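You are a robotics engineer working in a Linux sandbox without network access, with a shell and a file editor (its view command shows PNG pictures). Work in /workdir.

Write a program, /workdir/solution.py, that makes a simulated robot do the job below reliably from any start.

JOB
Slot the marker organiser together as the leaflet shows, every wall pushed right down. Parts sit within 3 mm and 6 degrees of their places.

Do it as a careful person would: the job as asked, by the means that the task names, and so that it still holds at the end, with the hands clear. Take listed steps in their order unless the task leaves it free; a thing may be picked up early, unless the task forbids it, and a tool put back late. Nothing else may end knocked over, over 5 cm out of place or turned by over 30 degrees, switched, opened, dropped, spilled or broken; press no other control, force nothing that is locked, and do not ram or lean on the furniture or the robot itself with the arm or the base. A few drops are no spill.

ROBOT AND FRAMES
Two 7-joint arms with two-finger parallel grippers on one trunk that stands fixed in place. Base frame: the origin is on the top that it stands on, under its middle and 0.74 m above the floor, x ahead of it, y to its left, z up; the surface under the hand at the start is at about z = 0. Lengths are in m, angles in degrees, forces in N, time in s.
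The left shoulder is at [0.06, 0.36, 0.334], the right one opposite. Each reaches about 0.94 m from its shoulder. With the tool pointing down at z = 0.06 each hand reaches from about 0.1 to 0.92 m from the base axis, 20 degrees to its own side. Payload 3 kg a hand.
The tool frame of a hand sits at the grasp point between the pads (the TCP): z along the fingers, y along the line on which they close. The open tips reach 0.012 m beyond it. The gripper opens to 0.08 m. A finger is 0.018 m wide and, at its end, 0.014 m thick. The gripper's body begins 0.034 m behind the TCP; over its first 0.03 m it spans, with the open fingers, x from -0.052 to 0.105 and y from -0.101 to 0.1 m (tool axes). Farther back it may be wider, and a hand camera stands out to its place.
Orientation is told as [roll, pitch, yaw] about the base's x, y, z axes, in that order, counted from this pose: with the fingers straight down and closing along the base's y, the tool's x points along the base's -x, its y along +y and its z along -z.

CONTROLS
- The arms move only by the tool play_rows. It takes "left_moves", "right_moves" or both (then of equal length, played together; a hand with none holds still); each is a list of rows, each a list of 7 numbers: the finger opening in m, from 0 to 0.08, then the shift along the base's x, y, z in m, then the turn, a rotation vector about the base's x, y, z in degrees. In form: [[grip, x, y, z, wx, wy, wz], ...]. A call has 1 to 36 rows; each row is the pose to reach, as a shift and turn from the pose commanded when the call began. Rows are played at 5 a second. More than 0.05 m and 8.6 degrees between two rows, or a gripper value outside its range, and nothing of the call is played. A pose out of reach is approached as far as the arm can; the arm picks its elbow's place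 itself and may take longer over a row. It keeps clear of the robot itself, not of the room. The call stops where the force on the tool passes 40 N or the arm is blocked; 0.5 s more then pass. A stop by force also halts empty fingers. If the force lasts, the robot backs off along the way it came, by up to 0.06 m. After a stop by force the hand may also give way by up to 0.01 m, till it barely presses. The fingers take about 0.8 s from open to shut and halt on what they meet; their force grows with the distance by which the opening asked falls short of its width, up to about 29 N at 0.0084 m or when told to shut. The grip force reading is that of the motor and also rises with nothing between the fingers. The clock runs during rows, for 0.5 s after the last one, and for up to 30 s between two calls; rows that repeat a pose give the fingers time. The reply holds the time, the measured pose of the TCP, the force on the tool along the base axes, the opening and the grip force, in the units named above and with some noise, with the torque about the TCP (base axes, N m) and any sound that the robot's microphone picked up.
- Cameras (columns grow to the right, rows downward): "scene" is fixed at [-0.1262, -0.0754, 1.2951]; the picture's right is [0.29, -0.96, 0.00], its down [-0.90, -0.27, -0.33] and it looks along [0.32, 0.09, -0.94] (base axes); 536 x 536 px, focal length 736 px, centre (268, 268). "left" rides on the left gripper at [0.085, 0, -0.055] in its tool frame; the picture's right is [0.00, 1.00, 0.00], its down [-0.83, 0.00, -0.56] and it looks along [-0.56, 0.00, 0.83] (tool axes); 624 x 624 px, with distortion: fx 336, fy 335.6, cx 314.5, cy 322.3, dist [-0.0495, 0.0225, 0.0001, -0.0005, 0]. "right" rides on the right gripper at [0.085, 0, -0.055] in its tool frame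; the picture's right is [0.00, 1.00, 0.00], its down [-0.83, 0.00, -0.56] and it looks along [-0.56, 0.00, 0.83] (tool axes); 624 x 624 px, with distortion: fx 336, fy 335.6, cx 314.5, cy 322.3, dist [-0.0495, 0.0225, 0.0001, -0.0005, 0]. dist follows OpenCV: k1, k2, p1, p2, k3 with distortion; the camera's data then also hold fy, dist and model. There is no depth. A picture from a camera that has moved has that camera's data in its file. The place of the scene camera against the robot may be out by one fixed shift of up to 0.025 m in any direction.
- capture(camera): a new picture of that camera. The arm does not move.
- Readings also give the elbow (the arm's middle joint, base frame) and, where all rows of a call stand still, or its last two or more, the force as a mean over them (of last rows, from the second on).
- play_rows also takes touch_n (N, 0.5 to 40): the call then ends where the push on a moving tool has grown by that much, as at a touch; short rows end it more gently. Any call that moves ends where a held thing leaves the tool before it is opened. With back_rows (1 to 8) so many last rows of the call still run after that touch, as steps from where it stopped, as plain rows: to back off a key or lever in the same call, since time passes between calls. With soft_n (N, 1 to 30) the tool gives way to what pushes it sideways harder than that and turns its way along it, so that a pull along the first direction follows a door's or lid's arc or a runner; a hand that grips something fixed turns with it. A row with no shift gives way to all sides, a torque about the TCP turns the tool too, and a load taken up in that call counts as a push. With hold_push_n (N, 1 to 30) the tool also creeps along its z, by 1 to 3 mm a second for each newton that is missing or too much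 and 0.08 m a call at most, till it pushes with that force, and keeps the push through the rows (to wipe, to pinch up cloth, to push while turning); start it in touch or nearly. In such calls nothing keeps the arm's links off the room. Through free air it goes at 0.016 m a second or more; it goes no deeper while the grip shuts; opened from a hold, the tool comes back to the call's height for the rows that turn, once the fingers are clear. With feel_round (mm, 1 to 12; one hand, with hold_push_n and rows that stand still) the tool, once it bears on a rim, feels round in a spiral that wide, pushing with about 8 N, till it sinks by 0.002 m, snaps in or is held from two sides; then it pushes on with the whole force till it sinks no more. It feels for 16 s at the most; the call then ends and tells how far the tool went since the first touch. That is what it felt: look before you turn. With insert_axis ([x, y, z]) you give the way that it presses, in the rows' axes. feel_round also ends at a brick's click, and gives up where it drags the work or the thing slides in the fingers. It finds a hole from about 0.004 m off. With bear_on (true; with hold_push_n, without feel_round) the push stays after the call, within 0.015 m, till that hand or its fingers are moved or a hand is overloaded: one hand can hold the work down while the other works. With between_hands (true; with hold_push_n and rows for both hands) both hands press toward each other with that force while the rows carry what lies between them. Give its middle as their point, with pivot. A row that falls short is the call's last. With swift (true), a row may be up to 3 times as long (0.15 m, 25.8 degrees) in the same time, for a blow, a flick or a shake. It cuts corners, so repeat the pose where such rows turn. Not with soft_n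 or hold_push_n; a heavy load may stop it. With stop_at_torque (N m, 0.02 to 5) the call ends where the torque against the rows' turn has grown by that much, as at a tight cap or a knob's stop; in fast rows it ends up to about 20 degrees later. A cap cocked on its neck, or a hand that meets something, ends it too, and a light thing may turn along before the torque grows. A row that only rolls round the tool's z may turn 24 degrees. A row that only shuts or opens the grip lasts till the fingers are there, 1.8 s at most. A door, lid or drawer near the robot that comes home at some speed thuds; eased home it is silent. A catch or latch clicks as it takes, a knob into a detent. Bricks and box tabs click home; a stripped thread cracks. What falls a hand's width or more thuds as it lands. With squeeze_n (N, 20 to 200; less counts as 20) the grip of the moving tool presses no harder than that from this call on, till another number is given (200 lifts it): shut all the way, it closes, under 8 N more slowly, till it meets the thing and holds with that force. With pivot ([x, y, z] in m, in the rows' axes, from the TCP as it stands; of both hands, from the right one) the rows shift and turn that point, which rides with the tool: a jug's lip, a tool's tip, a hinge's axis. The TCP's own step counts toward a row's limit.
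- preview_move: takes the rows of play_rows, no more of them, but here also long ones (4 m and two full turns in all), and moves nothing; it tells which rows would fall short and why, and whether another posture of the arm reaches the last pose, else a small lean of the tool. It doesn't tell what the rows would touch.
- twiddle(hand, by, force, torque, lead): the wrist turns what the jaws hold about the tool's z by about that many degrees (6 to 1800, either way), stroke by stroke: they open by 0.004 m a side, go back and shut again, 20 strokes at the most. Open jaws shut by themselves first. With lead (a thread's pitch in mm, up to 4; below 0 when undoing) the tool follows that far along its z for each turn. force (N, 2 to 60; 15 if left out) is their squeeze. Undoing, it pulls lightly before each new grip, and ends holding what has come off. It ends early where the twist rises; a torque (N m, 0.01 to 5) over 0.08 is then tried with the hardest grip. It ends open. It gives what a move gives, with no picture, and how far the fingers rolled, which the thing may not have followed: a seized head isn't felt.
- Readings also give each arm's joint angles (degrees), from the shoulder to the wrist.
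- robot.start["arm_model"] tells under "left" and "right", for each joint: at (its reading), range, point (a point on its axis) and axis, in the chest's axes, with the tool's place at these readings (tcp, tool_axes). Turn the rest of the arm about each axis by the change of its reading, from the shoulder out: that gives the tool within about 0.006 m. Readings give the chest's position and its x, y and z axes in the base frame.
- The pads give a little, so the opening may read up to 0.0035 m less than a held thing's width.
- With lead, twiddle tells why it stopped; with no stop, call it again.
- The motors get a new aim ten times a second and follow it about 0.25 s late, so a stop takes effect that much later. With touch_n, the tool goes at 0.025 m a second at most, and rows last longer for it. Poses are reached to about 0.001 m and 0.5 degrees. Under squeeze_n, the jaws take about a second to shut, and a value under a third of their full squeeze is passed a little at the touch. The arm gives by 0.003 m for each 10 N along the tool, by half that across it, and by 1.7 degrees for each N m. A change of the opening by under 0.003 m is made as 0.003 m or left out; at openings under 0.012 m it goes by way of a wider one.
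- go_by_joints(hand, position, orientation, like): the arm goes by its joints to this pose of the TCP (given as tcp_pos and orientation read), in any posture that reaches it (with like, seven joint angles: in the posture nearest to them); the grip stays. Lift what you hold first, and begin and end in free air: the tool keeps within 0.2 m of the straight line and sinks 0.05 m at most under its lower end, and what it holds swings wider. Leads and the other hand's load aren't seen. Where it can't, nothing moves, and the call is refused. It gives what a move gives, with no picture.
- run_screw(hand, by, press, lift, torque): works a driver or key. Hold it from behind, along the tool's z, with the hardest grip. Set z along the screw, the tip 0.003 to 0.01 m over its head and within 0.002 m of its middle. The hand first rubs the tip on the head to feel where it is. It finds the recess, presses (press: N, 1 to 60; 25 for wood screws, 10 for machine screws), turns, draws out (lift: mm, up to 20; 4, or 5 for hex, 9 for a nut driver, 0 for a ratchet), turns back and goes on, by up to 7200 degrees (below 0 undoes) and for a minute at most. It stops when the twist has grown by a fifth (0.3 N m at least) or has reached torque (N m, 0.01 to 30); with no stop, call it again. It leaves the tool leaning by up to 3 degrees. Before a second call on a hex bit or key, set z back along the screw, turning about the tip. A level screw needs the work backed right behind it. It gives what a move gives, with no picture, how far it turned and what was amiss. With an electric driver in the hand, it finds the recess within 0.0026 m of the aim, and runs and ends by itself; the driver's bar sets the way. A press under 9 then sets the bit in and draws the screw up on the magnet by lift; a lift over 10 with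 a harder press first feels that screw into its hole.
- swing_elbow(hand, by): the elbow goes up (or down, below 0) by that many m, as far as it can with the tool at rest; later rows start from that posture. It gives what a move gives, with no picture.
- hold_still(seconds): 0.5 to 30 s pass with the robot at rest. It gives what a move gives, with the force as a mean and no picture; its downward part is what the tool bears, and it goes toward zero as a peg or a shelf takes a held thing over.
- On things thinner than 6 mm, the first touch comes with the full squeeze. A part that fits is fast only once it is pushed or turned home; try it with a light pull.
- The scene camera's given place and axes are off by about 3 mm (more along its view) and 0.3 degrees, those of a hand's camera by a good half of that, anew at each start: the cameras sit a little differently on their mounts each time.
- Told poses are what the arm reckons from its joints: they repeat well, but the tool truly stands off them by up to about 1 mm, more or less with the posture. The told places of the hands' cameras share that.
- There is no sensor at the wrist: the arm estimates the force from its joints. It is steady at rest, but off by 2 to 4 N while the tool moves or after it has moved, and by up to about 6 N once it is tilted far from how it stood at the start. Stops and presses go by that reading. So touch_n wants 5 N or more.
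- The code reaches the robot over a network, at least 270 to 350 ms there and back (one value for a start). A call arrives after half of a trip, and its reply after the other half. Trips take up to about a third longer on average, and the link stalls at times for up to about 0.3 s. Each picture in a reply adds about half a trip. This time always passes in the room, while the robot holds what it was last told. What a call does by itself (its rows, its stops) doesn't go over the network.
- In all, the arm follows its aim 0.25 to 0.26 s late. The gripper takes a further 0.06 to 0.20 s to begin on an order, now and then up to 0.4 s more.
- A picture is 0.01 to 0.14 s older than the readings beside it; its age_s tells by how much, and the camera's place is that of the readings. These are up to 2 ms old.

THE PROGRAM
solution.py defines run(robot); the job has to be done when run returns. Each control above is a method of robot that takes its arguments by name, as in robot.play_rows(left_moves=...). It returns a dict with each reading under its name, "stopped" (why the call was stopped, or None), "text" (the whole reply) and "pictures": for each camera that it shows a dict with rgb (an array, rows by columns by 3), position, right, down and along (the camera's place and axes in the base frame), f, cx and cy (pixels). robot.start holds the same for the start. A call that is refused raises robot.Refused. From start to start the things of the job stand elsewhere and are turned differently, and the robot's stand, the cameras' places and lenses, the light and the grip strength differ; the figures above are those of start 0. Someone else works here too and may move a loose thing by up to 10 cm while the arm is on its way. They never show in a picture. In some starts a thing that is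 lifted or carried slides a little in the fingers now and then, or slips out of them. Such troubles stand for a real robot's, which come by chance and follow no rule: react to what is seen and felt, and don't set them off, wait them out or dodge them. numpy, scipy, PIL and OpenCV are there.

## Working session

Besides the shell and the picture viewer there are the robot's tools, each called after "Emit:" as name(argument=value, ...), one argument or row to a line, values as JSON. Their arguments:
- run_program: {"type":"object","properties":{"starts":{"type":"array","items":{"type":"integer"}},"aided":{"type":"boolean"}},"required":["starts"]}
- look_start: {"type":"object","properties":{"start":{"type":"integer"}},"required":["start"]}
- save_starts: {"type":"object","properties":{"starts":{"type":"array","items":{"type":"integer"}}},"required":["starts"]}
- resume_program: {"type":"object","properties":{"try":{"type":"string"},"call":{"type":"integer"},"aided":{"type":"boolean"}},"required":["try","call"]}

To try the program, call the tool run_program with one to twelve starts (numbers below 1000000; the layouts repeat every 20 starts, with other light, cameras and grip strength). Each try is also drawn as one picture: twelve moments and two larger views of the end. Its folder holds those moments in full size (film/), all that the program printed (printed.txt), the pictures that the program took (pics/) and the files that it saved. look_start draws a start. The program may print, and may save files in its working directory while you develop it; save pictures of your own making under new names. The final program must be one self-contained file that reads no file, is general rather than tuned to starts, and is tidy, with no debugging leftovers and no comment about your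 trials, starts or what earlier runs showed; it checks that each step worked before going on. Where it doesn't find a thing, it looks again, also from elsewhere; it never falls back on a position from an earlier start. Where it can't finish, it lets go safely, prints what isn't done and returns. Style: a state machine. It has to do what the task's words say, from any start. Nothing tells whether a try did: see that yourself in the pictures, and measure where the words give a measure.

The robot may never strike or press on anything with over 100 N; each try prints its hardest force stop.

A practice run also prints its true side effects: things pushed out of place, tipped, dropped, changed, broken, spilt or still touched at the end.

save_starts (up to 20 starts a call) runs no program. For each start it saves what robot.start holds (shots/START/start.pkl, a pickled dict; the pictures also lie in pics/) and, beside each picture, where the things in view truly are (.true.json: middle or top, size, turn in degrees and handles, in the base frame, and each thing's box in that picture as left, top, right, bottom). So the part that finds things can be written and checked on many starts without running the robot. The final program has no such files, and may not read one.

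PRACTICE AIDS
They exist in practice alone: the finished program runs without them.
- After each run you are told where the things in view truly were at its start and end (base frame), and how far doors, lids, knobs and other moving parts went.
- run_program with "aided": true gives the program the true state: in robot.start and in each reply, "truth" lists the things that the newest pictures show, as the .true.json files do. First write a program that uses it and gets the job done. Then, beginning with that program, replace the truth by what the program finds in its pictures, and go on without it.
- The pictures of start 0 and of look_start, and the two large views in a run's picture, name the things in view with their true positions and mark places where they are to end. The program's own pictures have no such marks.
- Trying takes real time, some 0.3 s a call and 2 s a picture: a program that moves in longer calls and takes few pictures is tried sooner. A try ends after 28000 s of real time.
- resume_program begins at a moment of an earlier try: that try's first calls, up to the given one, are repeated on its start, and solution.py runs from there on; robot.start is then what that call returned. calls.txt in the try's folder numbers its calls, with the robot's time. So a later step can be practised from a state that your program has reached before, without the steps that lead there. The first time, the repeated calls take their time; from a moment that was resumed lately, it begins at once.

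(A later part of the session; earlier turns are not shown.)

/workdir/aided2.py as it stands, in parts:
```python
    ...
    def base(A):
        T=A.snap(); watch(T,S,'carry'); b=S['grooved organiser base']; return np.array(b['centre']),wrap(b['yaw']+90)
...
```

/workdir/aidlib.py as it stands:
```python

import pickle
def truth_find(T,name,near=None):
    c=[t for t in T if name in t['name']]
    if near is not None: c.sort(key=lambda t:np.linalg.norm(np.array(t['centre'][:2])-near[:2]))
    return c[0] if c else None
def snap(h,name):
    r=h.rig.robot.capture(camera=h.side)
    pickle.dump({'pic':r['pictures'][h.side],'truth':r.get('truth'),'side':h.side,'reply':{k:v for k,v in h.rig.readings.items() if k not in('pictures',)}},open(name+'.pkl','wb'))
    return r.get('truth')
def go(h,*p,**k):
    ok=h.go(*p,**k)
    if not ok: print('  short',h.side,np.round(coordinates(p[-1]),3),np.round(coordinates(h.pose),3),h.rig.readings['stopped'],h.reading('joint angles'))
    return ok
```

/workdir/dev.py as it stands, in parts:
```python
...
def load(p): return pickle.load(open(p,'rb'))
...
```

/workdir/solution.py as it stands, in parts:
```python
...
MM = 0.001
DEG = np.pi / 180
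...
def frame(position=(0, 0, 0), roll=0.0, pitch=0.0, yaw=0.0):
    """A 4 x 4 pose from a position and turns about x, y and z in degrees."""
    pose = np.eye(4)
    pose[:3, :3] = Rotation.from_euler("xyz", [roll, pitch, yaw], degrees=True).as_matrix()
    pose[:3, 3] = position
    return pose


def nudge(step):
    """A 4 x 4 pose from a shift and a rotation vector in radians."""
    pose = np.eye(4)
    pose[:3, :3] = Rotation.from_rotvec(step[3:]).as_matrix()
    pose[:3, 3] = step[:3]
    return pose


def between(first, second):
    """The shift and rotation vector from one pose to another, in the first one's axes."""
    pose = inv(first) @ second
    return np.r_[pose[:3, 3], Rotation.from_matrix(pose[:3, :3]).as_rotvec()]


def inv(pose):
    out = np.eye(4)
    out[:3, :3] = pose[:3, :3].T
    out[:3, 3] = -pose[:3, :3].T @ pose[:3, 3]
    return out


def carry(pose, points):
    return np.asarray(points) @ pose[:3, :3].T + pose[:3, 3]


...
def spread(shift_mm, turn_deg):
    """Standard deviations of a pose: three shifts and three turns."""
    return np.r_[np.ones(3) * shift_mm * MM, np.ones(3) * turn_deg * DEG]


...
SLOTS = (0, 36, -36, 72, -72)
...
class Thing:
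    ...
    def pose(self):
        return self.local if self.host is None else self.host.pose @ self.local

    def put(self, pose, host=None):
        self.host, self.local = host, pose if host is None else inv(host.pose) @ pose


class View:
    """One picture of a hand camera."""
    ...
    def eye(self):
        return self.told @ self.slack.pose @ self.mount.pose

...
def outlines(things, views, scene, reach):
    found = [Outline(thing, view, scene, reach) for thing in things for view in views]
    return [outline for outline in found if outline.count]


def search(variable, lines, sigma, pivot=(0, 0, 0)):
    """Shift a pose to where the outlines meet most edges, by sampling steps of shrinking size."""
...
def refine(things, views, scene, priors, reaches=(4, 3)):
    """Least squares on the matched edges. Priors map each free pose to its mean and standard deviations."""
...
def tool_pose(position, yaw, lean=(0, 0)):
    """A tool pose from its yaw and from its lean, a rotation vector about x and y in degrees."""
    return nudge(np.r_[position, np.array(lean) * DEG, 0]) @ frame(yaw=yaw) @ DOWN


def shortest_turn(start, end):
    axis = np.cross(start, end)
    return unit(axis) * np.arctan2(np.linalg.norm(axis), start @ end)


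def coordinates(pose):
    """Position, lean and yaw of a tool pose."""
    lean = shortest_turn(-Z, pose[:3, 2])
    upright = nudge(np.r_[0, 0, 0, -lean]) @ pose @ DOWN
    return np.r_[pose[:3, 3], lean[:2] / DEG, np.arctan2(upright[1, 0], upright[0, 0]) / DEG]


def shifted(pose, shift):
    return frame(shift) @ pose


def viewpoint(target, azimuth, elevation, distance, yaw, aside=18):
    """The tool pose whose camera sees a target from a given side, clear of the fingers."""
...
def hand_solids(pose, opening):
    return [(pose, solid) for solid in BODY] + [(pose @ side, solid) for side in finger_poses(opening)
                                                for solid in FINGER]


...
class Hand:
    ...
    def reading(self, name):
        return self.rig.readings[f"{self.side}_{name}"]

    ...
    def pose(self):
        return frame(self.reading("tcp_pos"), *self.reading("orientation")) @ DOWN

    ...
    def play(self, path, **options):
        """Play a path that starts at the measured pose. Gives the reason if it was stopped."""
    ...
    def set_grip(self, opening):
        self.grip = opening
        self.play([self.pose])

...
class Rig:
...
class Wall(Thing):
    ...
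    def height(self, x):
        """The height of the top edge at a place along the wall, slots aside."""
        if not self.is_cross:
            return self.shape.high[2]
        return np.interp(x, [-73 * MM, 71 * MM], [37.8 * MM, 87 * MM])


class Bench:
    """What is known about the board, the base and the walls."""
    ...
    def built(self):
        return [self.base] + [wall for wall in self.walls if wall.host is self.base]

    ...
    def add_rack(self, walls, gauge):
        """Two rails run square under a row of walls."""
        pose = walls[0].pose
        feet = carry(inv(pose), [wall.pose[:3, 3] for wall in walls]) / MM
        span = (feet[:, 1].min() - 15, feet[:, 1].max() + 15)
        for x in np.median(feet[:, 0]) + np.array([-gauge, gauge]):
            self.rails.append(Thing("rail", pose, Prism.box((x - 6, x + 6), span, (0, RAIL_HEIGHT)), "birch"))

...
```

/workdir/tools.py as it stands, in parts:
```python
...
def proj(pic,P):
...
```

View /workdir/my/c.png

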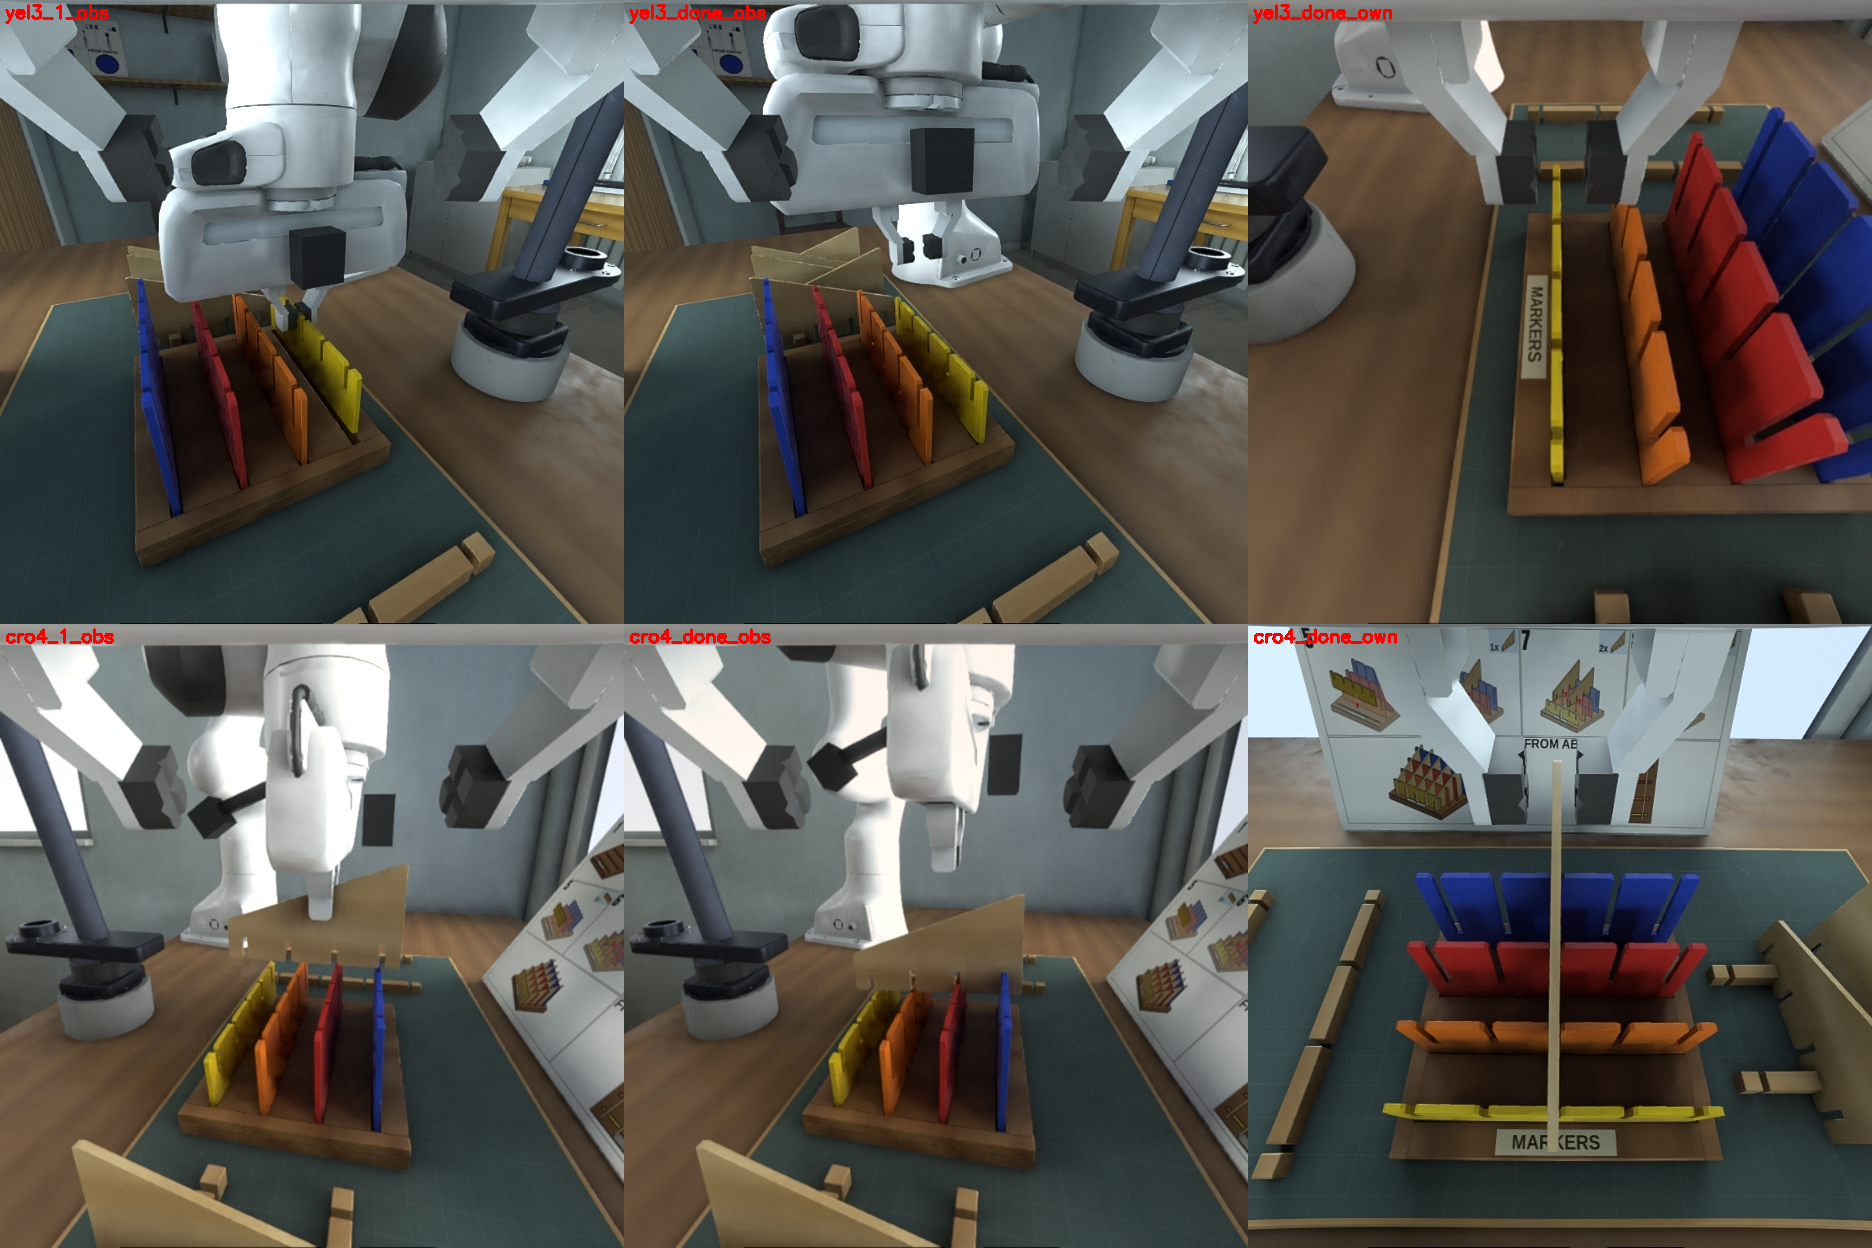

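```bash
cd /workdir; grep -n -i "stop\|force" runs/017_start1/calls.txt | head; cat > ckpt.py <<'EOF'


# ---- development only
import pickle,io,os,sys,time
class Counter:
    def __init__(s,robot,n=0): s.robot,s.n,s.start=robot,n,robot.start
    def __getattr__(s,name):
        f=getattr(s.robot,name)
        if not callable(f): return f
        def call(**k):
            s.n+=1; r=f(**k); s.last=r
            if r.get('truth'): s.truth=r['truth']
            with open('log.txt','a') as o: o.write(f"{s.n} {name} {','.join(x for x in k if x.endswith('moves'))} { {a:b for a,b in k.items() if not a.endswith('moves')} } t={r.get('clock')} {r.get('stopped')} {r.get('sound','')}\n")
            return r
        return call
def checkpoint(robot,name,obj):
    G=globals()
    class P(pickle.Pickler):
        def persistent_id(s,o):
            if o is robot: return 'robot'
            if isinstance(o,type) and G.get(o.__name__) is o and o.__name__!='Rotation': return o.__name__
    with open(f'ck_{robot.n:03d}_{name}.ck','wb') as f: P(f).dump(obj)
def restore(robot,path):
    G=globals()
    class U(pickle.Unpickler):
        def persistent_load(s,i): return robot if i=='robot' else G[i]
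    return U(open(path,'rb')).load()
EOF
cat > aid4.py <<'EOF'
def s6(v): return np.r_[v[:3]/MM,v[3:]/DEG].round(1).tolist()
def look(h,name):
    r=h.rig.robot.capture(camera=h.side)
    pickle.dump({'pic':r['pictures'][h.side],'truth':r.get('truth'),'side':h.side,'reply':{k:v for k,v in h.rig.readings.items() if k not in('pictures',)}},open(name+'.pkl','wb'))
    view=View(r['pictures'][h.side],h.mount); view.screens=[s for hand in h.rig.hands for s in hand_solids(hand.pose,hand.opening)]
    view.truth=r.get('truth'); return view
def clamp(local):
    n=local[:3,1]; out=nudge(np.r_[0,0,0,shortest_turn(n,Y*np.sign(n[1]))])@local; out[1,3]=0; return out
def measure(B,H,wall,name,wide=1):
    own,obs=look(H,name+'_own'),look(H.other,name+'_obs'); views=[own,obs]; scene=B.things
    fixed=B.built+[B.label]
    search(B.base,outlines(fixed,[own],scene,20),spread((2.5,2.5,.3),(.1,.1,1)))
    search(obs.slack,outlines(fixed,[obs],scene,8),spread(1.5,.1))
    pri={own.slack:(np.eye(4),spread(.5,.08)),obs.slack:(np.eye(4),spread(1,.15)),B.base:(B.base.local,spread((3,3,.7),(.2,.2,1)))}
    for w in B.built[1:]:
        search(w,outlines([w],views,scene,12),spread((.5,.2,1),(3,.7,.1)))
        pri[w]=(w.local,spread((1,.3,1),(1,.5,.2)))
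    refine(fixed,views,scene,pri,(5,))
    if wall.host is H:
        pivot=inv(wall.local)[:3,3]
        if wide: search(wall,outlines([wall],[obs],scene,24),spread((3,.1,3),(.1,3,.1)),pivot)
        search(wall,outlines([wall],views,scene,8),spread((1,.1,1),(.1,1,.1)),pivot)
        pri[wall]=(clamp(wall.local),spread((3,.2,3),(.2,3,.2)))
        fixed=fixed+[wall]
    refine(fixed,views,scene,pri,(5,3,3))
    return views
def lower(H,goal,stop,limit,step=0.004,gain=0.6,each=None):
    aim=H.pose; log=[]
    while True:
        left=H.pose[2,3]-goal[2,3]; sag=H.pose[2,3]-aim[2,3]
        miss=(goal@inv(H.pose)); turn=Rotation.from_matrix(miss[:3,:3]).as_rotvec(degrees=True)*gain
        side=np.clip((goal[:2,3]-H.pose[:2,3])*gain,-.0008,.0008)
        if sag>0.0025: side*=0; turn*=0
        dz=-min(step,max(0.002,left-stop))
        H.rig.readings=H.rig.robot.play_rows(**{H.side+'_moves':[[H.grip,*side,dz/2,*turn],[H.grip,*side,dz,*turn]]})
        aim=shifted(aim,[*side,dz]); d=(H.pose[:3,3]-goal[:3,3])/MM; F=(H.pose[2,3]-aim[2,3])/MM/0.3
        log.append(f"{d[2]:.1f}:{F:.0f}({d[0]:.1f},{d[1]:.1f})")
        if each: each(log[-1])
        if H.rig.readings['stopped'] or F>limit or (stop>0 and d[2]*MM<stop+0.001) or d[2]<-6: break
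    if not each: print('   lower',' '.join(log),H.reading('force'),H.rig.readings.get('sound',''))
    return F
def align(B,H,wall,name,hover):
    for k,hs in enumerate(((hover+0.008,hover+0.003),(hover-0.002,))):
        views=measure(B,H,wall,f'{name}_{k}')
        at=lambda h:B.base.pose@frame((0,0,h))@wall.seat
        for h in hs: H.go(at(h)@inv(wall.local))
def state(B): return ' '.join(w.name[:1]+str(s6(between(w.seat,w.local))).replace(' ','') for w in B.built[1:])
def press(B,H,wall,x,limit):
    g=wall.pose@tool_pose((x,0,wall.height(x)+0.012),0); g=tool_pose(g[:3,3],coordinates(g)[5]); goal=B.base.pose@wall.seat@tool_pose((x,0,wall.height(x)+0.012),0)
    H.grip=0; H.go(shifted(g,[0,0,0.03]),shifted(g,[0,0,0.004]),step=0.02); lower(H,goal,0,limit,0.003); H.go(shifted(g,[0,0,0.05]))
def long_insert(B,H,wall,name):
    align(B,H,wall,name,0.012)
    goal=B.base.pose@wall.seat@inv(wall.local); F=lower(H,goal,0,16)
    H.play([frame((0,0,F*0.3*MM))@H.pose]); wall.put(wall.pose,B.base); H.set_grip(0.014); H.go(shifted(H.pose,[0,0,0.07]))
    for k in range(3):
        measure(B,H,wall,f'{name}_done{k}'); print(name,state(B))
        ends=[carry(inv(wall.seat)@wall.local,(x,0,0))[2] for x in (-.085,.085)]
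        if max(ends)<0.0013: break
        press(B,H,wall,0.054*(1 if ends[1]>ends[0] else -1),16)
def fetch(B,H,wall,name,grasp,hover):
    for attempt in range(3):
        g=wall.pose@grasp; H.grip=0.018
        go(H,shifted(g,[0,0,0.24-g[2,3]]),shifted(g,[0,0,0.07])); v=look(H,name+'_rack')
        search(wall,outlines([wall],[v],B.things,12),spread((2,1,.3),(1,.2,.3)))
        refine([wall],[v],B.things,{wall:(wall.local,spread((1,1,.3),(.5,.2,.5)))})
        t=truth_find(v.truth,wall.name,wall.pose[:3,3]); 
        if t['tilt']>5: print('fallen'); return False
        g=wall.pose@grasp; g=tool_pose(g[:3,3],coordinates(g)[5]); go(H,g,step=0.02); H.set_grip(0)
        wall.put(wall.pose,H); wall.local=clamp(wall.local)
        up=0.125; goal=B.base.pose@frame((0,0,hover+0.013))@wall.seat@inv(wall.local)
        go(H,shifted(g,[0,0,up]),shifted(g,[0,0.1 if wall.is_cross else -0.15,up]),shifted(goal,[0,0,g[2,3]+up-goal[2,3]]),goal,step=0.02)
        if H.opening>0.002: break
        print('lost',name); wall.put(g@wall.local)
    c=carry(B.base.pose@wall.seat,(0,0,0.03)); O=H.other
    vp=viewpoint(c+[0,0,0.04],-80,25,0.3,100,25) if wall.is_cross else viewpoint(c,65,35,0.3,-115,25)
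    O.grip=0.08; go(O,shifted(vp,[0,0,0.1]),vp); return True
def park(rig,H):
    O=H.other; go(O,shifted(O.pose,[0,0,0.1]),tool_pose([0.45,0.42*O.outward,0.55],-100*O.outward)); go(H,shifted(H.pose,[0,0,0.24-H.pose[2,3]]))
def first(robot):
    rig=Rig(robot); L,R=rig.hands; TP=tool_pose; B=Bench()
    rest={L:TP([0.45,0.42,0.55],-100),R:TP([0.45,-0.42,0.55],100)}
    for h in rig.hands: go(h,shifted(h.pose,[0,0,0.38-h.pose[2,3]]),rest[h])
    for h in (L,R):
        s=h.outward
        if h is L:
            go(h,TP([0.36,0.05,0.36],0,(0,25))); T=look(h,'top').truth
            c=truth_find(T,'base')['centre']; B.base.put(frame((c[0],c[1],0.009)))
            for w in B.long_walls: c=truth_find(T,w.name)['centre']; w.put(frame((c[0],c[1],0.009),yaw=90))
            for w,t in zip(B.cross_walls,sorted([t for t in T if 'cross' in t['name']],key=lambda t:-t['centre'][1])): w.put(frame((*t['centre'][:2],0.009),yaw=t['yaw']))
            B.add_rack(B.long_walls,50); B.add_rack(B.cross_walls,40)
        views=[]; c=B.base.pose[:3,3]+[0,0,0.02]
        for i,(az,el,dist,yaw) in enumerate(((180,75,0.24,0),(-90*s,70,0.24,90*s),(0,65,0.24,-180*s),(90*s,70,0.24,-90*s))):
            go(h,viewpoint(c,az,el,dist,yaw)); views.append(look(h,f'{h.side}_cal{i}'))
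        use=[B.base,B.label]+B.long_walls
        search(h.mount,outlines(use,views,B.things,14),spread((2,2,3),0.2))
        pri={h.mount:(np.eye(4),spread((2,2,4),0.2)),B.base:(B.base.local,spread((3,3,.5),(.2,.2,1)))}
        for w in B.long_walls: pri[w]=(w.local,spread((1,1,.5),(1,.3,.5)))
        for v in views: pri[v.slack]=(np.eye(4),spread(.3,.04))
        refine(use,views,B.things,pri,(5,3,3))
        go(h,TP([0.36,0.25*s,0.36],-100*s),rest[h])
    checkpoint(robot,'cal',(rig,B))
    for wall,dep in zip(B.long_walls,(.012,.012,.004,.004)):
        if not fetch(B,R,wall,wall.name[:3],TP((0,0,wall.height(0)-dep),0),0.012): return
        long_insert(B,R,wall,wall.name[:3]); park(rig,R); checkpoint(robot,wall.name,(rig,B))
    go(R,TP([0.36,-0.25,0.36],100),rest[R]); checkpoint(robot,'long',(rig,B))
    return rig,B
def cross(robot,rig,B,i,gx):
    L,R=rig.hands; wall=B.cross_walls[i]; wall.seat=frame((0,SLOTS[i]*MM,0.02)); name=f'cr{i}'
    if not fetch(B,L,wall,name,tool_pose((gx,0,wall.height(gx)-0.010),0),0.080): return
    align(B,L,wall,name,0.080); checkpoint(robot,name,(rig,B))
    trace(robot,rig,B,wall,name)
def trace(robot,rig,B,wall,name):
    H=wall.host; goal=B.base.pose@wall.seat@inv(wall.local); k=[0]
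    def each(t):
        k[0]+=1; measure(B,H,wall,f'{name}_s{k[0]}',0)
        e=s6(between(B.base.pose@wall.seat,wall.pose))
        print(t,np.round(H.reading('force')).astype(int),'wall',e,'lean',[round(float(between(w.seat,w.local)[3]/DEG),1) for w in B.long_walls],'y',[round(float(between(w.seat,w.local)[0]/MM),1) for w in B.long_walls])
    lower(H,goal,0,22,0.005,each=each)
def run(robot):
    robot=Counter(robot); r=first(robot)
    if r: cross(robot,*r,0,0.040)
EOF
sed -i '/^import pickle/d' aidlib.py; cat src/*.py ckpt.py aidlib.py aid4.py > solution.py
```

```text
(no output)
```

Emit:
run_program(
  starts=[3],
  aided=true,
)

```text
start 3: the program ran to its end; ended at 289 s after 184 calls; force stops 1, the hardest at 44 N; side effects: long wall blue is still touched; cross wall is still touched; picture: runs/018_start3/film.png
truly, at the start (base frame, m): yellow long wall middle [0.361, 0.172, 0.034], turned -90.0 degrees; orange long wall middle [0.237, 0.172, 0.041], turned -90.0 degrees; red long wall middle [0.423, 0.172, 0.048], turned -90.0 degrees; blue long wall middle [0.299, 0.172, 0.055], turned -90.0 degrees; sloping cross wall middle [0.315, -0.188, 0.052], turned 0.0 degrees; sloping cross wall middle [0.315, -0.228, 0.052], turned -180.0 degrees; sloping cross wall middle [0.315, -0.268, 0.052], turned 0.0 degrees; sloping cross wall middle [0.315, -0.308, 0.052], turned 0.0 degrees; sloping cross wall middle [0.315, -0.348, 0.052], turned -180.0 degrees; organiser leaflet middle [0.629, 0.069, 0.133], turned -91.0 degrees; organiser work board middle [0.355, -0.05, 0.012], turned -90.0 degrees; grooved organiser base middle [0.315, -0.05, 0.019], turned -90.0 degrees
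truly, at the end (base frame, m): yellow long wall middle [0.254, -0.053, 0.046], turned -89.0 degrees; orange long wall middle [0.294, -0.052, 0.053], turned -89.0 degrees; red long wall middle [0.334, -0.052, 0.06], turned -89.0 degrees; blue long wall middle [0.366, -0.051, 0.066], turned -89.0 degrees; sloping cross wall middle [0.314, -0.051, 0.101], turned 1.0 degrees; sloping cross wall middle [0.315, -0.228, 0.052], turned -180.0 degrees; sloping cross wall middle [0.315, -0.268, 0.052], turned 0.0 degrees; sloping cross wall middle [0.315, -0.308, 0.052], turned 0.0 degrees; sloping cross wall middle [0.315, -0.348, 0.052], turned -180.0 degrees; grooved organiser base middle [0.314, -0.052, 0.019], turned -89.0 degrees; organiser work board middle [0.355, -0.05, 0.012], turned -90.0 degrees; organiser leaflet middle [0.629, 0.069, 0.133], turned -91.0 degrees
   lower 5.8:-1(-0.2,0.1) 2.9:3(0.1,-0.3) 1.1:7(0.1,0.0) -0.4:8(0.1,0.4) -1.1:13(0.5,0.1) -1.1:19(0.7,0.2) [-2.3, -7.0, 18.2] 
blu b[0.6,-0.1,-0.7,0.0,-0.2,0.2]
   lower 6.6:1(-0.2,0.1) 3.4:4(-0.5,0.4) 0.3:5(-0.5,0.2) -0.1:10(0.0,0.5) 0.0:17(0.3,0.5) [-0.9, -1.8, 16.3] 
red b[0.4,0.1,-0.4,0.3,0.2,0.3] r[0.2,0.1,-0.1,-0.2,-0.0,-0.1]
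   lower 6.0:1(0.0,-0.5) 4.3:9(0.4,1.1) 2.3:16(0.4,1.9) 2.1:23(0.6,2.0) [-2.8, -1.6, 26.8] 
ora b[0.4,0.2,-0.5,0.5,0.2,0.2] r[-0.6,0.6,-0.2,0.3,0.2,-0.2] o[0.4,-0.1,3.3,0.1,1.8,-0.2]
   lower 6.5:1(0.3,2.2) 5.5:7(0.3,1.7) 1.7:5(0.6,0.9) -0.3:5(0.1,0.4) -0.7:10(0.8,0.7) -1.0:16(3.1,1.2) -0.3:25(5.0,2.0) [2.1, -1.6, 7.6] 
ora b[-0.1,0.1,-0.7,0.5,0.4,0.3] r[-0.8,0.4,-0.2,0.4,0.4,0.0] o[-1.5,0.4,-1.0,-0.5,-0.2,-0.1]
   lower 5.7:1(-0.5,-0.2) 2.8:4(-0.3,0.5) 0.3:5(-0.1,0.7) -0.6:9(-0.2,0.8) -0.8:15(-0.1,0.9) -1.1:21(0.0,0.8) [-3.3, -4.1, 29.8] 
yel b[0.5,-0.3,-0.6,0.2,0.3,0.2] r[-0.5,0.0,-0.2,0.0,0.3,-0.2] o[0.3,0.2,-0.2,2.0,0.3,-0.1] y[0.8,0.4,0.1,1.0,0.5,0.1]
74.6:4(0.1,0.5) [1 0 2] wall [0.5, -0.3, 74.3, 0.3, -0.3, -0.4] lean [0.1, -0.2, 1.8, 0.1] y [-0.4, -0.8, -0.2, -0.5]
69.9:5(-0.0,0.0) [0 2 5] wall [0.4, -0.8, 69.6, 0.3, -0.5, -0.4] lean [0.0, -0.3, 1.7, 0.1] y [-0.4, -0.9, -0.2, -0.5]
64.8:4(-0.2,-0.4) [1 1 5] wall [-0.2, -1.8, 64.7, -0.1, -0.0, 0.1] lean [-0.3, -0.3, 1.6, 0.2] y [-0.5, -0.8, -0.2, -0.5]
59.6:4(-0.2,-0.1) [0 0 3] wall [0.1, -1.7, 59.7, -0.1, 0.1, 0.1] lean [-0.1, -0.0, 1.5, 0.1] y [-0.5, -0.9, -0.3, -0.5]
54.5:3(0.2,-0.2) [ 0 -3  4] wall [0.1, -1.6, 55.2, 0.5, 0.2, 0.2] lean [-3.0, -0.2, 1.5, 0.2] y [-0.6, -1.0, -0.5, -0.7]
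49.8:4(-0.2,-0.1) [-1  0  4] wall [-0.3, -1.6, 50.0, 0.5, 0.1, 0.1] lean [-5.9, -0.2, 1.5, 0.2] y [-0.5, -1.0, -0.5, -0.8]
45.2:6(-0.1,0.2) [ 0 -3  4] wall [0.0, -1.8, 46.0, 0.4, 0.2, 0.1] lean [-7.7, -0.4, 1.5, 0.3] y [-0.5, -0.8, -0.7, -1.0]
40.2:6(0.1,0.0) [ 0 -1  5] wall [-0.1, -1.6, 40.8, 0.5, 0.2, 0.2] lean [-9.3, -0.4, 1.4, 0.2] y [-0.5, -0.8, -0.6, -0.8]
35.1:5(-0.0,-0.2) [ 0 -1  4] wall [-0.1, -1.6, 35.6, 0.6, 0.4, 0.2] lean [-10.1, -0.3, 1.3, 0.3] y [-0.6, -0.9, -0.7, -0.9]
30.2:6(0.4,-0.1) [ 1 -2  4] wall [-0.0, -1.7, 31.0, 0.5, 0.4, 0.1] lean [-10.8, -0.3, 1.3, 0.6] y [-0.6, -0.8, -0.7, -1.0]
27.3:13(0.4,0.0) [ 0 -2 10] wall [-0.0, -1.6, 28.4, 0.6, 0.2, 0.2] lean [-10.6, -0.3, 1.3, 0.7] y [-0.6, -0.9, -0.7, -1.0]
27.1:29(0.5,-0.1) [-2  3 26] wall [0.0, -1.5, 28.1, 0.7, 0.2, 0.1] lean [-10.5, -0.3, 1.3, 0.8] y [-0.8, -0.9, -0.7, -1.0]
```

```bash
cd /workdir; head -22 runs/018_start3/printed.txt | cut -c1-250; ls runs/018_start3/*.ck; tail -3 runs/018_start3/log.txt; tail -1 runs/018_start3/calls.txt
```

```text
   lower 5.8:-1(-0.2,0.1) 2.9:3(0.1,-0.3) 1.1:7(0.1,0.0) -0.4:8(0.1,0.4) -1.1:13(0.5,0.1) -1.1:19(0.7,0.2) [-2.3, -7.0, 18.2] 
blu b[0.6,-0.1,-0.7,0.0,-0.2,0.2]
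   lower 6.6:1(-0.2,0.1) 3.4:4(-0.5,0.4) 0.3:5(-0.5,0.2) -0.1:10(0.0,0.5) 0.0:17(0.3,0.5) [-0.9, -1.8, 16.3] 
red b[0.4,0.1,-0.4,0.3,0.2,0.3] r[0.2,0.1,-0.1,-0.2,-0.0,-0.1]
   lower 6.0:1(0.0,-0.5) 4.3:9(0.4,1.1) 2.3:16(0.4,1.9) 2.1:23(0.6,2.0) [-2.8, -1.6, 26.8] 
ora b[0.4,0.2,-0.5,0.5,0.2,0.2] r[-0.6,0.6,-0.2,0.3,0.2,-0.2] o[0.4,-0.1,3.3,0.1,1.8,-0.2]
   lower 6.5:1(0.3,2.2) 5.5:7(0.3,1.7) 1.7:5(0.6,0.9) -0.3:5(0.1,0.4) -0.7:10(0.8,0.7) -1.0:16(3.1,1.2) -0.3:25(5.0,2.0) [2.1, -1.6, 7.6] 
ora b[-0.1,0.1,-0.7,0.5,0.4,0.3] r[-0.8,0.4,-0.2,0.4,0.4,0.0] o[-1.5,0.4,-1.0,-0.5,-0.2,-0.1]
   lower 5.7:1(-0.5,-0.2) 2.8:4(-0.3,0.5) 0.3:5(-0.1,0.7) -0.6:9(-0.2,0.8) -0.8:15(-0.1,0.9) -1.1:21(0.0,0.8) [-3.3, -4.1, 29.8] 
yel b[0.5,-0.3,-0.6,0.2,0.3,0.2] r[-0.5,0.0,-0.2,0.0,0.3,-0.2] o[0.3,0.2,-0.2,2.0,0.3,-0.1] y[0.8,0.4,0.1,1.0,0.5,0.1]
74.6:4(0.1,0.5) [1 0 2] wall [0.5, -0.3, 74.3, 0.3, -0.3, -0.4] lean [0.1, -0.2, 1.8, 0.1] y [-0.4, -0.8, -0.2, -0.5]
69.9:5(-0.0,0.0) [0 2 5] wall [0.4, -0.8, 69.6, 0.3, -0.5, -0.4] lean [0.0, -0.3, 1.7, 0.1] y [-0.4, -0.9, -0.2, -0.5]
64.8:4(-0.2,-0.4) [1 1 5] wall [-0.2, -1.8, 64.7, -0.1, -0.0, 0.1] lean [-0.3, -0.3, 1.6, 0.2] y [-0.5, -0.8, -0.2, -0.5]
59.6:4(-0.2,-0.1) [0 0 3] wall [0.1, -1.7, 59.7, -0.1, 0.1, 0.1] lean [-0.1, -0.0, 1.5, 0.1] y [-0.5, -0.9, -0.3, -0.5]
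54.5:3(0.2,-0.2) [ 0 -3  4] wall [0.1, -1.6, 55.2, 0.5, 0.2, 0.2] lean [-3.0, -0.2, 1.5, 0.2] y [-0.6, -1.0, -0.5, -0.7]
49.8:4(-0.2,-0.1) [-1  0  4] wall [-0.3, -1.6, 50.0, 0.5, 0.1, 0.1] lean [-5.9, -0.2, 1.5, 0.2] y [-0.5, -1.0, -0.5, -0.8]
45.2:6(-0.1,0.2) [ 0 -3  4] wall [0.0, -1.8, 46.0, 0.4, 0.2, 0.1] lean [-7.7, -0.4, 1.5, 0.3] y [-0.5, -0.8, -0.7, -1.0]
40.2:6(0.1,0.0) [ 0 -1  5] wall [-0.1, -1.6, 40.8, 0.5, 0.2, 0.2] lean [-9.3, -0.4, 1.4, 0.2] y [-0.5, -0.8, -0.6, -0.8]
35.1:5(-0.0,-0.2) [ 0 -1  4] wall [-0.1, -1.6, 35.6, 0.6, 0.4, 0.2] lean [-10.1, -0.3, 1.3, 0.3] y [-0.6, -0.9, -0.7, -0.9]
30.2:6(0.4,-0.1) [ 1 -2  4] wall [-0.0, -1.7, 31.0, 0.5, 0.4, 0.1] lean [-10.8, -0.3, 1.3, 0.6] y [-0.6, -0.8, -0.7, -1.0]
27.3:13(0.4,0.0) [ 0 -2 10] wall [-0.0, -1.6, 28.4, 0.6, 0.2, 0.2] lean [-10.6, -0.3, 1.3, 0.7] y [-0.6, -0.9, -0.7, -1.0]
27.1:29(0.5,-0.1) [-2  3 26] wall [0.0, -1.5, 28.1, 0.7, 0.2, 0.1] lean [-10.5, -0.3, 1.3, 0.8] y [-0.8, -0.9, -0.7, -1.0]
runs/018_start3/ck_022_cal.ck
runs/018_start3/ck_048_blue.ck
runs/018_start3/ck_073_red.ck
runs/018_start3/ck_108_orange.ck
runs/018_start3/ck_134_yellow.ck
runs/018_start3/ck_135_long.ck
runs/018_start3/ck_148_cr0.ck
182 play_rows left_moves {} t=287.8 None 
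183 capture  {'camera': 'left'} t=None None 
184 capture  {'camera': 'right'} t=None None 
184 288.7 s capture
```

```bash
cd /workdir; cat > exp1.py <<'EOF'
def run(robot):
    robot=Counter(robot,148); rig,B=restore(robot,'/workdir/runs/018_start3/ck_148_cr0.ck'); rig.readings=robot.start
    H=rig.left; wall=B.cross_walls[0]; k=[0]
    def see(t=''):
        k[0]+=1; measure(B,H,wall,f'e{k[0]}',0); e=s6(between(B.base.pose@wall.seat,wall.pose))
        print(t,e[:3],'lean',[round(float(between(w.seat,w.local)[3]/DEG),1) for w in B.long_walls[:3]],'y',round(float(between(B.long_walls[0].seat,B.long_walls[0].local)[0]/MM),1),'base',(B.base.pose[:2,3]*1000).round(1))
    at=lambda x,y,h:B.base.pose@frame((x*MM,y*MM,h*MM))@wall.seat@inv(wall.local)
    see()
    for y in (0.3,1.5):
        print('y',y); H.go(at(0,y,72)); H.go(at(0,y,66)); see(); H.go(at(0,y,58),step=0.004); see(); H.go(at(0,y,50),step=0.004); see()
        H.go(at(6,y,50),step=0.004); see('+x'); H.go(at(0,y,50),step=0.004); see('back'); H.go(at(0,y,68),step=0.004); see('up')
EOF
cat src/*.py ckpt.py aidlib.py aid4.py exp1.py > solution.py
```

```text
(no output)
```

Emit:
resume_program(
  try="018_start3",
  call=148,
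  aided=true,
)

```text
start 3: the program ran to its end; ended at 295 s after 40 calls; force stops 1, the hardest at 44 N; side effects: cross wall is still touched; picture: runs/019_start3/film.png
truly, at the start (base frame, m): yellow long wall middle [0.361, 0.172, 0.034], turned -90.0 degrees; orange long wall middle [0.237, 0.172, 0.041], turned -90.0 degrees; red long wall middle [0.423, 0.172, 0.048], turned -90.0 degrees; blue long wall middle [0.299, 0.172, 0.055], turned -90.0 degrees; sloping cross wall middle [0.315, -0.188, 0.052], turned 0.0 degrees; sloping cross wall middle [0.315, -0.228, 0.052], turned -180.0 degrees; sloping cross wall middle [0.315, -0.268, 0.052], turned 0.0 degrees; sloping cross wall middle [0.315, -0.308, 0.052], turned 0.0 degrees; sloping cross wall middle [0.315, -0.348, 0.052], turned -180.0 degrees; organiser leaflet middle [0.629, 0.069, 0.133], turned -91.0 degrees; organiser work board middle [0.355, -0.05, 0.012], turned -90.0 degrees; grooved organiser base middle [0.315, -0.05, 0.019], turned -90.0 degrees
truly, at the end (base frame, m): yellow long wall middle [0.244, -0.044, 0.047], turned -85.0 degrees; orange long wall middle [0.286, -0.04, 0.056], turned -85.0 degrees; red long wall middle [0.327, -0.037, 0.066], turned -85.0 degrees; blue long wall middle [0.365, -0.033, 0.078], turned -85.0 degrees; sloping cross wall middle [0.309, -0.036, 0.137], turned 4.0 degrees; sloping cross wall middle [0.315, -0.228, 0.052], turned -180.0 degrees; sloping cross wall middle [0.315, -0.268, 0.052], turned 0.0 degrees; sloping cross wall middle [0.315, -0.308, 0.052], turned 0.0 degrees; sloping cross wall middle [0.315, -0.348, 0.052], turned -180.0 degrees; grooved organiser base middle [0.306, -0.039, 0.024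], turned -85.0 degrees; organiser work board middle [0.355, -0.05, 0.012], turned -90.0 degrees; organiser leaflet middle [0.629, 0.069, 0.133], turned -91.0 degrees
 [0.2, -0.1, 78.4] lean [-0.1, -0.3, 1.9] y -0.4 base [313.5 -52.1]
y 0.3
 [-0.8, -0.4, 66.4] lean [-0.9, -0.4, 1.7] y -0.5 base [313.5 -51.7]
 [0.6, -1.0, 60.3] lean [0.1, 0.2, 1.6] y -0.6 base [313.7 -51.9]
 [-0.9, -1.0, 50.0] lean [-4.3, -0.6, 1.5] y -0.5 base [313.7 -51.4]
+x [3.5, -0.9, 50.2] lean [-1.5, 3.1, 3.3] y -0.5 base [314.6 -51.2]
back [1.9, -0.3, 48.8] lean [-3.1, 1.5, 2.1] y -0.5 base [314.8 -49.9]
up [2.9, 0.5, 61.4] lean [-1.3, 2.2, -1.5] y -1.1 base [311.6 -47.7]
y 1.5
 [-0.2, -0.8, 65.2] lean [1.6, -0.1, -0.5] y -1.7 base [312.2 -46. ]
 [1.0, 0.3, 60.6] lean [3.5, 1.1, 3.1] y -0.8 base [311.3 -44.3]
 [-1.2, -0.2, 53.6] lean [-3.1, -0.6, 3.5] y -0.7 base [311.3 -44.4]
+x [2.5, -0.1, 52.6] lean [-2.1, 2.2, 6.8] y -0.7 base [311.3 -44.2]
back [0.9, 0.0, 50.2] lean [-3.8, 1.3, 5.5] y -0.8 base [310.9 -43.8]
up [4.2, -0.0, 61.1] lean [0.5, 3.6, 1.7] y -1.3 base [306.  -38.5]
```

```bash
cd /workdir; python -c "
from tools import *
def crop(f,x0,y0,w,h,s):
    im=np.rot90(load(f)['pic']['rgb'][:,:,::-1],2)[y0:y0+h,x0:x0+w]
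    im=np.clip((im/255.)**0.75*255,0,255).astype(np.uint8)
    return cv2.resize(im,None,fx=s,fy=s,interpolation=cv2.INTER_CUBIC)
a=crop('runs/017_start1/cro4_done_own.pkl',130,230,360,300,2.5)
b=crop('runs/017_start1/yel3_done_obs.pkl',120,260,300,250,3)
cv2.imwrite('my/c.png',np.hstack([a,b]))
"
```

```text
(no output)
```

View /workdir/my/c.png

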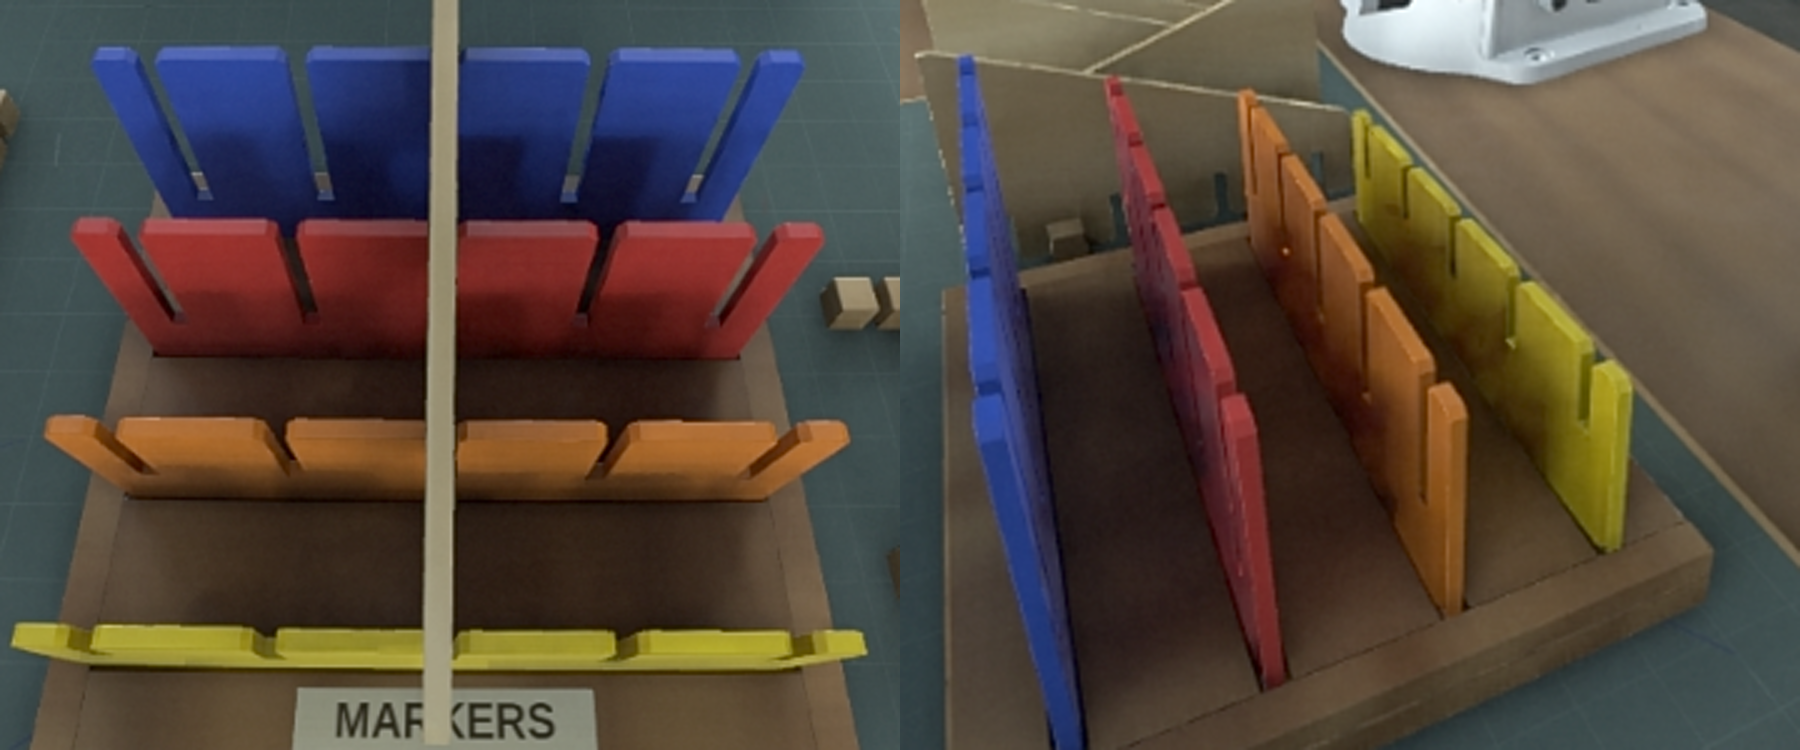

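```bash
cd /workdir; cat > exp1.py <<'EOF'
def run(robot):
    robot=Counter(robot,148); rig,B=restore(robot,'/workdir/runs/018_start3/ck_148_cr0.ck'); rig.readings=robot.start
    H=rig.left; wall=B.cross_walls[0]; k=[0]
    def see(t=''):
        k[0]+=1; v=measure(B,H,wall,f'e{k[0]}',0); e=s6(between(B.base.pose@wall.seat,wall.pose)); T=v[1].truth
        print(t,e,'lean',[round(float(between(w.seat,w.local)[3]/DEG),1) for w in B.long_walls],'true',truth_find(T,'blue')['tilt'],truth_find(T,'cross',wall.pose[:3,3])['foot_top_z'],'base',(B.base.pose[:2,3]*1000).round(1))
    goal=B.base.pose@frame((0,-0.0007,0))@wall.seat@inv(wall.local)
    F=lower(H,goal,0.024,12,0.008); see('low')
    H.play([frame((0,0,F*0.3*MM))@H.pose]); wall.put(wall.pose,B.base); H.set_grip(0.014); see('released')
    S=B.base.pose@wall.seat
    at=lambda x,z:S@tool_pose((x*MM,0,z*MM),0)
    H.go(shifted(H.pose,[0,0,0.01]),at(20,95),at(20,86),step=0.01); see('before')
    H.go(at(49.5,86),step=0.005); see('pushed')
    H.go(at(40,86),at(40,120),step=0.01); see('clear'); see('clear')
    e=between(wall.seat,wall.local)
    if e[2]>0.001:
        press(B,H,wall,0.0,25); see('pressed'); see()
    checkpoint(robot,'one',(rig,B))
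EOF
cat src/*.py ckpt.py aidlib.py aid4.py exp1.py > solution.py
```

```text
(no output)
```

Emit:
resume_program(
  try="018_start3",
  call=148,
  aided=true,
)

```text
start 3: the program ran to its end; ended at 298 s after 38 calls; force stops 0; side effects: none; picture: runs/020_start3/film.png
truly, at the start (base frame, m): yellow long wall middle [0.361, 0.172, 0.034], turned -90.0 degrees; orange long wall middle [0.237, 0.172, 0.041], turned -90.0 degrees; red long wall middle [0.423, 0.172, 0.048], turned -90.0 degrees; blue long wall middle [0.299, 0.172, 0.055], turned -90.0 degrees; sloping cross wall middle [0.315, -0.188, 0.052], turned 0.0 degrees; sloping cross wall middle [0.315, -0.228, 0.052], turned -180.0 degrees; sloping cross wall middle [0.315, -0.268, 0.052], turned 0.0 degrees; sloping cross wall middle [0.315, -0.308, 0.052], turned 0.0 degrees; sloping cross wall middle [0.315, -0.348, 0.052], turned -180.0 degrees; organiser leaflet middle [0.629, 0.069, 0.133], turned -91.0 degrees; organiser work board middle [0.355, -0.05, 0.012], turned -90.0 degrees; grooved organiser base middle [0.315, -0.05, 0.019], turned -90.0 degrees
truly, at the end (base frame, m): yellow long wall middle [0.255, -0.053, 0.046], turned -89.0 degrees; orange long wall middle [0.295, -0.052, 0.053], turned -89.0 degrees; red long wall middle [0.334, -0.052, 0.06], turned -89.0 degrees; blue long wall middle [0.377, -0.051, 0.066], turned -89.0 degrees; sloping cross wall middle [0.324, -0.052, 0.093], turned 1.0 degrees; sloping cross wall middle [0.315, -0.228, 0.052], turned -180.0 degrees; sloping cross wall middle [0.315, -0.268, 0.052], turned 0.0 degrees; sloping cross wall middle [0.315, -0.308, 0.052], turned 0.0 degrees; sloping cross wall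 middle [0.315, -0.348, 0.052], turned -180.0 degrees; grooved organiser base middle [0.314, -0.052, 0.019], turned -89.0 degrees; organiser work board middle [0.355, -0.05, 0.012], turned -90.0 degrees; organiser leaflet middle [0.629, 0.069, 0.133], turned -91.0 degrees
   lower 71.4:3(-0.1,0.9) 63.9:4(0.4,0.5) 54.9:1(-0.0,0.3) 47.7:4(-0.5,0.1) 39.8:4(-0.0,0.1) 31.9:4(-0.2,-0.1) 27.7:17(-0.8,-0.6) [-0.8, 5.1, 16.8] 
low [-0.1, -1.7, 27.8, 0.7, -0.4, 0.1] lean [-9.1, -0.4, 1.7, 0.2] true 9 [0.057, 0.144] base [313.7 -51.9]
released [0.9, -1.7, 29.1, 0.5, 0.4, 0.3] lean [-7.9, -0.4, 1.8, 0.5] true 8 [0.058, 0.146] base [313.8 -52.2]
before [0.8, -1.4, 29.1, 0.9, 0.6, 0.3] lean [-7.8, -0.4, 1.7, 0.5] true 8 [0.058, 0.146] base [313.5 -52.3]
pushed [2.8, -1.5, 31.7, 1.2, 1.1, 0.8] lean [-0.5, -0.6, 1.4, 2.8] true 0 [0.055, 0.163] base [313.4 -52.2]
clear [5.6, -1.5, 32.1, 1.3, 1.5, 0.7] lean [-0.4, -0.5, 1.5, 3.3] true 0 [0.055, 0.163] base [313.3 -52.4]
clear [6.9, -1.5, 31.8, 1.4, 2.9, 0.7] lean [-0.4, -0.6, 1.6, 3.2] true 0 [0.055, 0.163] base [313.3 -52.4]
   lower 34.5:4(10.7,-1.7) 31.8:5(10.0,-1.2) 28.4:4(9.6,-0.8) 26.2:7(8.5,-0.7) 24.7:12(6.8,-0.6) 22.2:13(6.9,-0.5) 20.4:17(6.4,-1.1) 20.3:27(6.7,-1.4) [-2.3, 1.0, 23.2] 
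pressed [9.7, -1.0, 31.2, 1.8, 2.1, 0.2] lean [3.8, 0.8, 1.5, 3.4] true 4 [0.049, 0.136] base [313.6 -52.4]
 [10.4, -1.0, 30.1, 1.8, 1.2, 0.2] lean [4.0, 1.0, 1.5, 3.5] true 4 [0.049, 0.136] base [313.6 -52.5]
```

```bash
cd /workdir; python -c "
from tools import *
def crop(f,P,r,s):
    p=load(f)['pic']; u,v=proj(p,P).round().astype(int)
    im=np.rot90(p['rgb'][max(0,v-r):v+r,max(0,u-r):u+r,::-1],2)
    im=np.clip((im/255.)**0.8*255,0,255).astype(np.uint8)
    return cv2.resize(im,(2*r*s,2*r*s),interpolation=cv2.INTER_CUBIC)
P=[0.366,-0.052,0.098]
a=np.hstack([crop(f'runs/018_start3/cr0_s{k}_obs.pkl',P,45,5) for k in (3,5,6,9)])
b=np.hstack([crop(f'runs/018_start3/cr0_s{k}_own.pkl',P,45,5) for k in (3,5,6,9)])
cv2.imwrite('my/c.png',np.vstack([a,b]))
"
```

```text
(no output)
```

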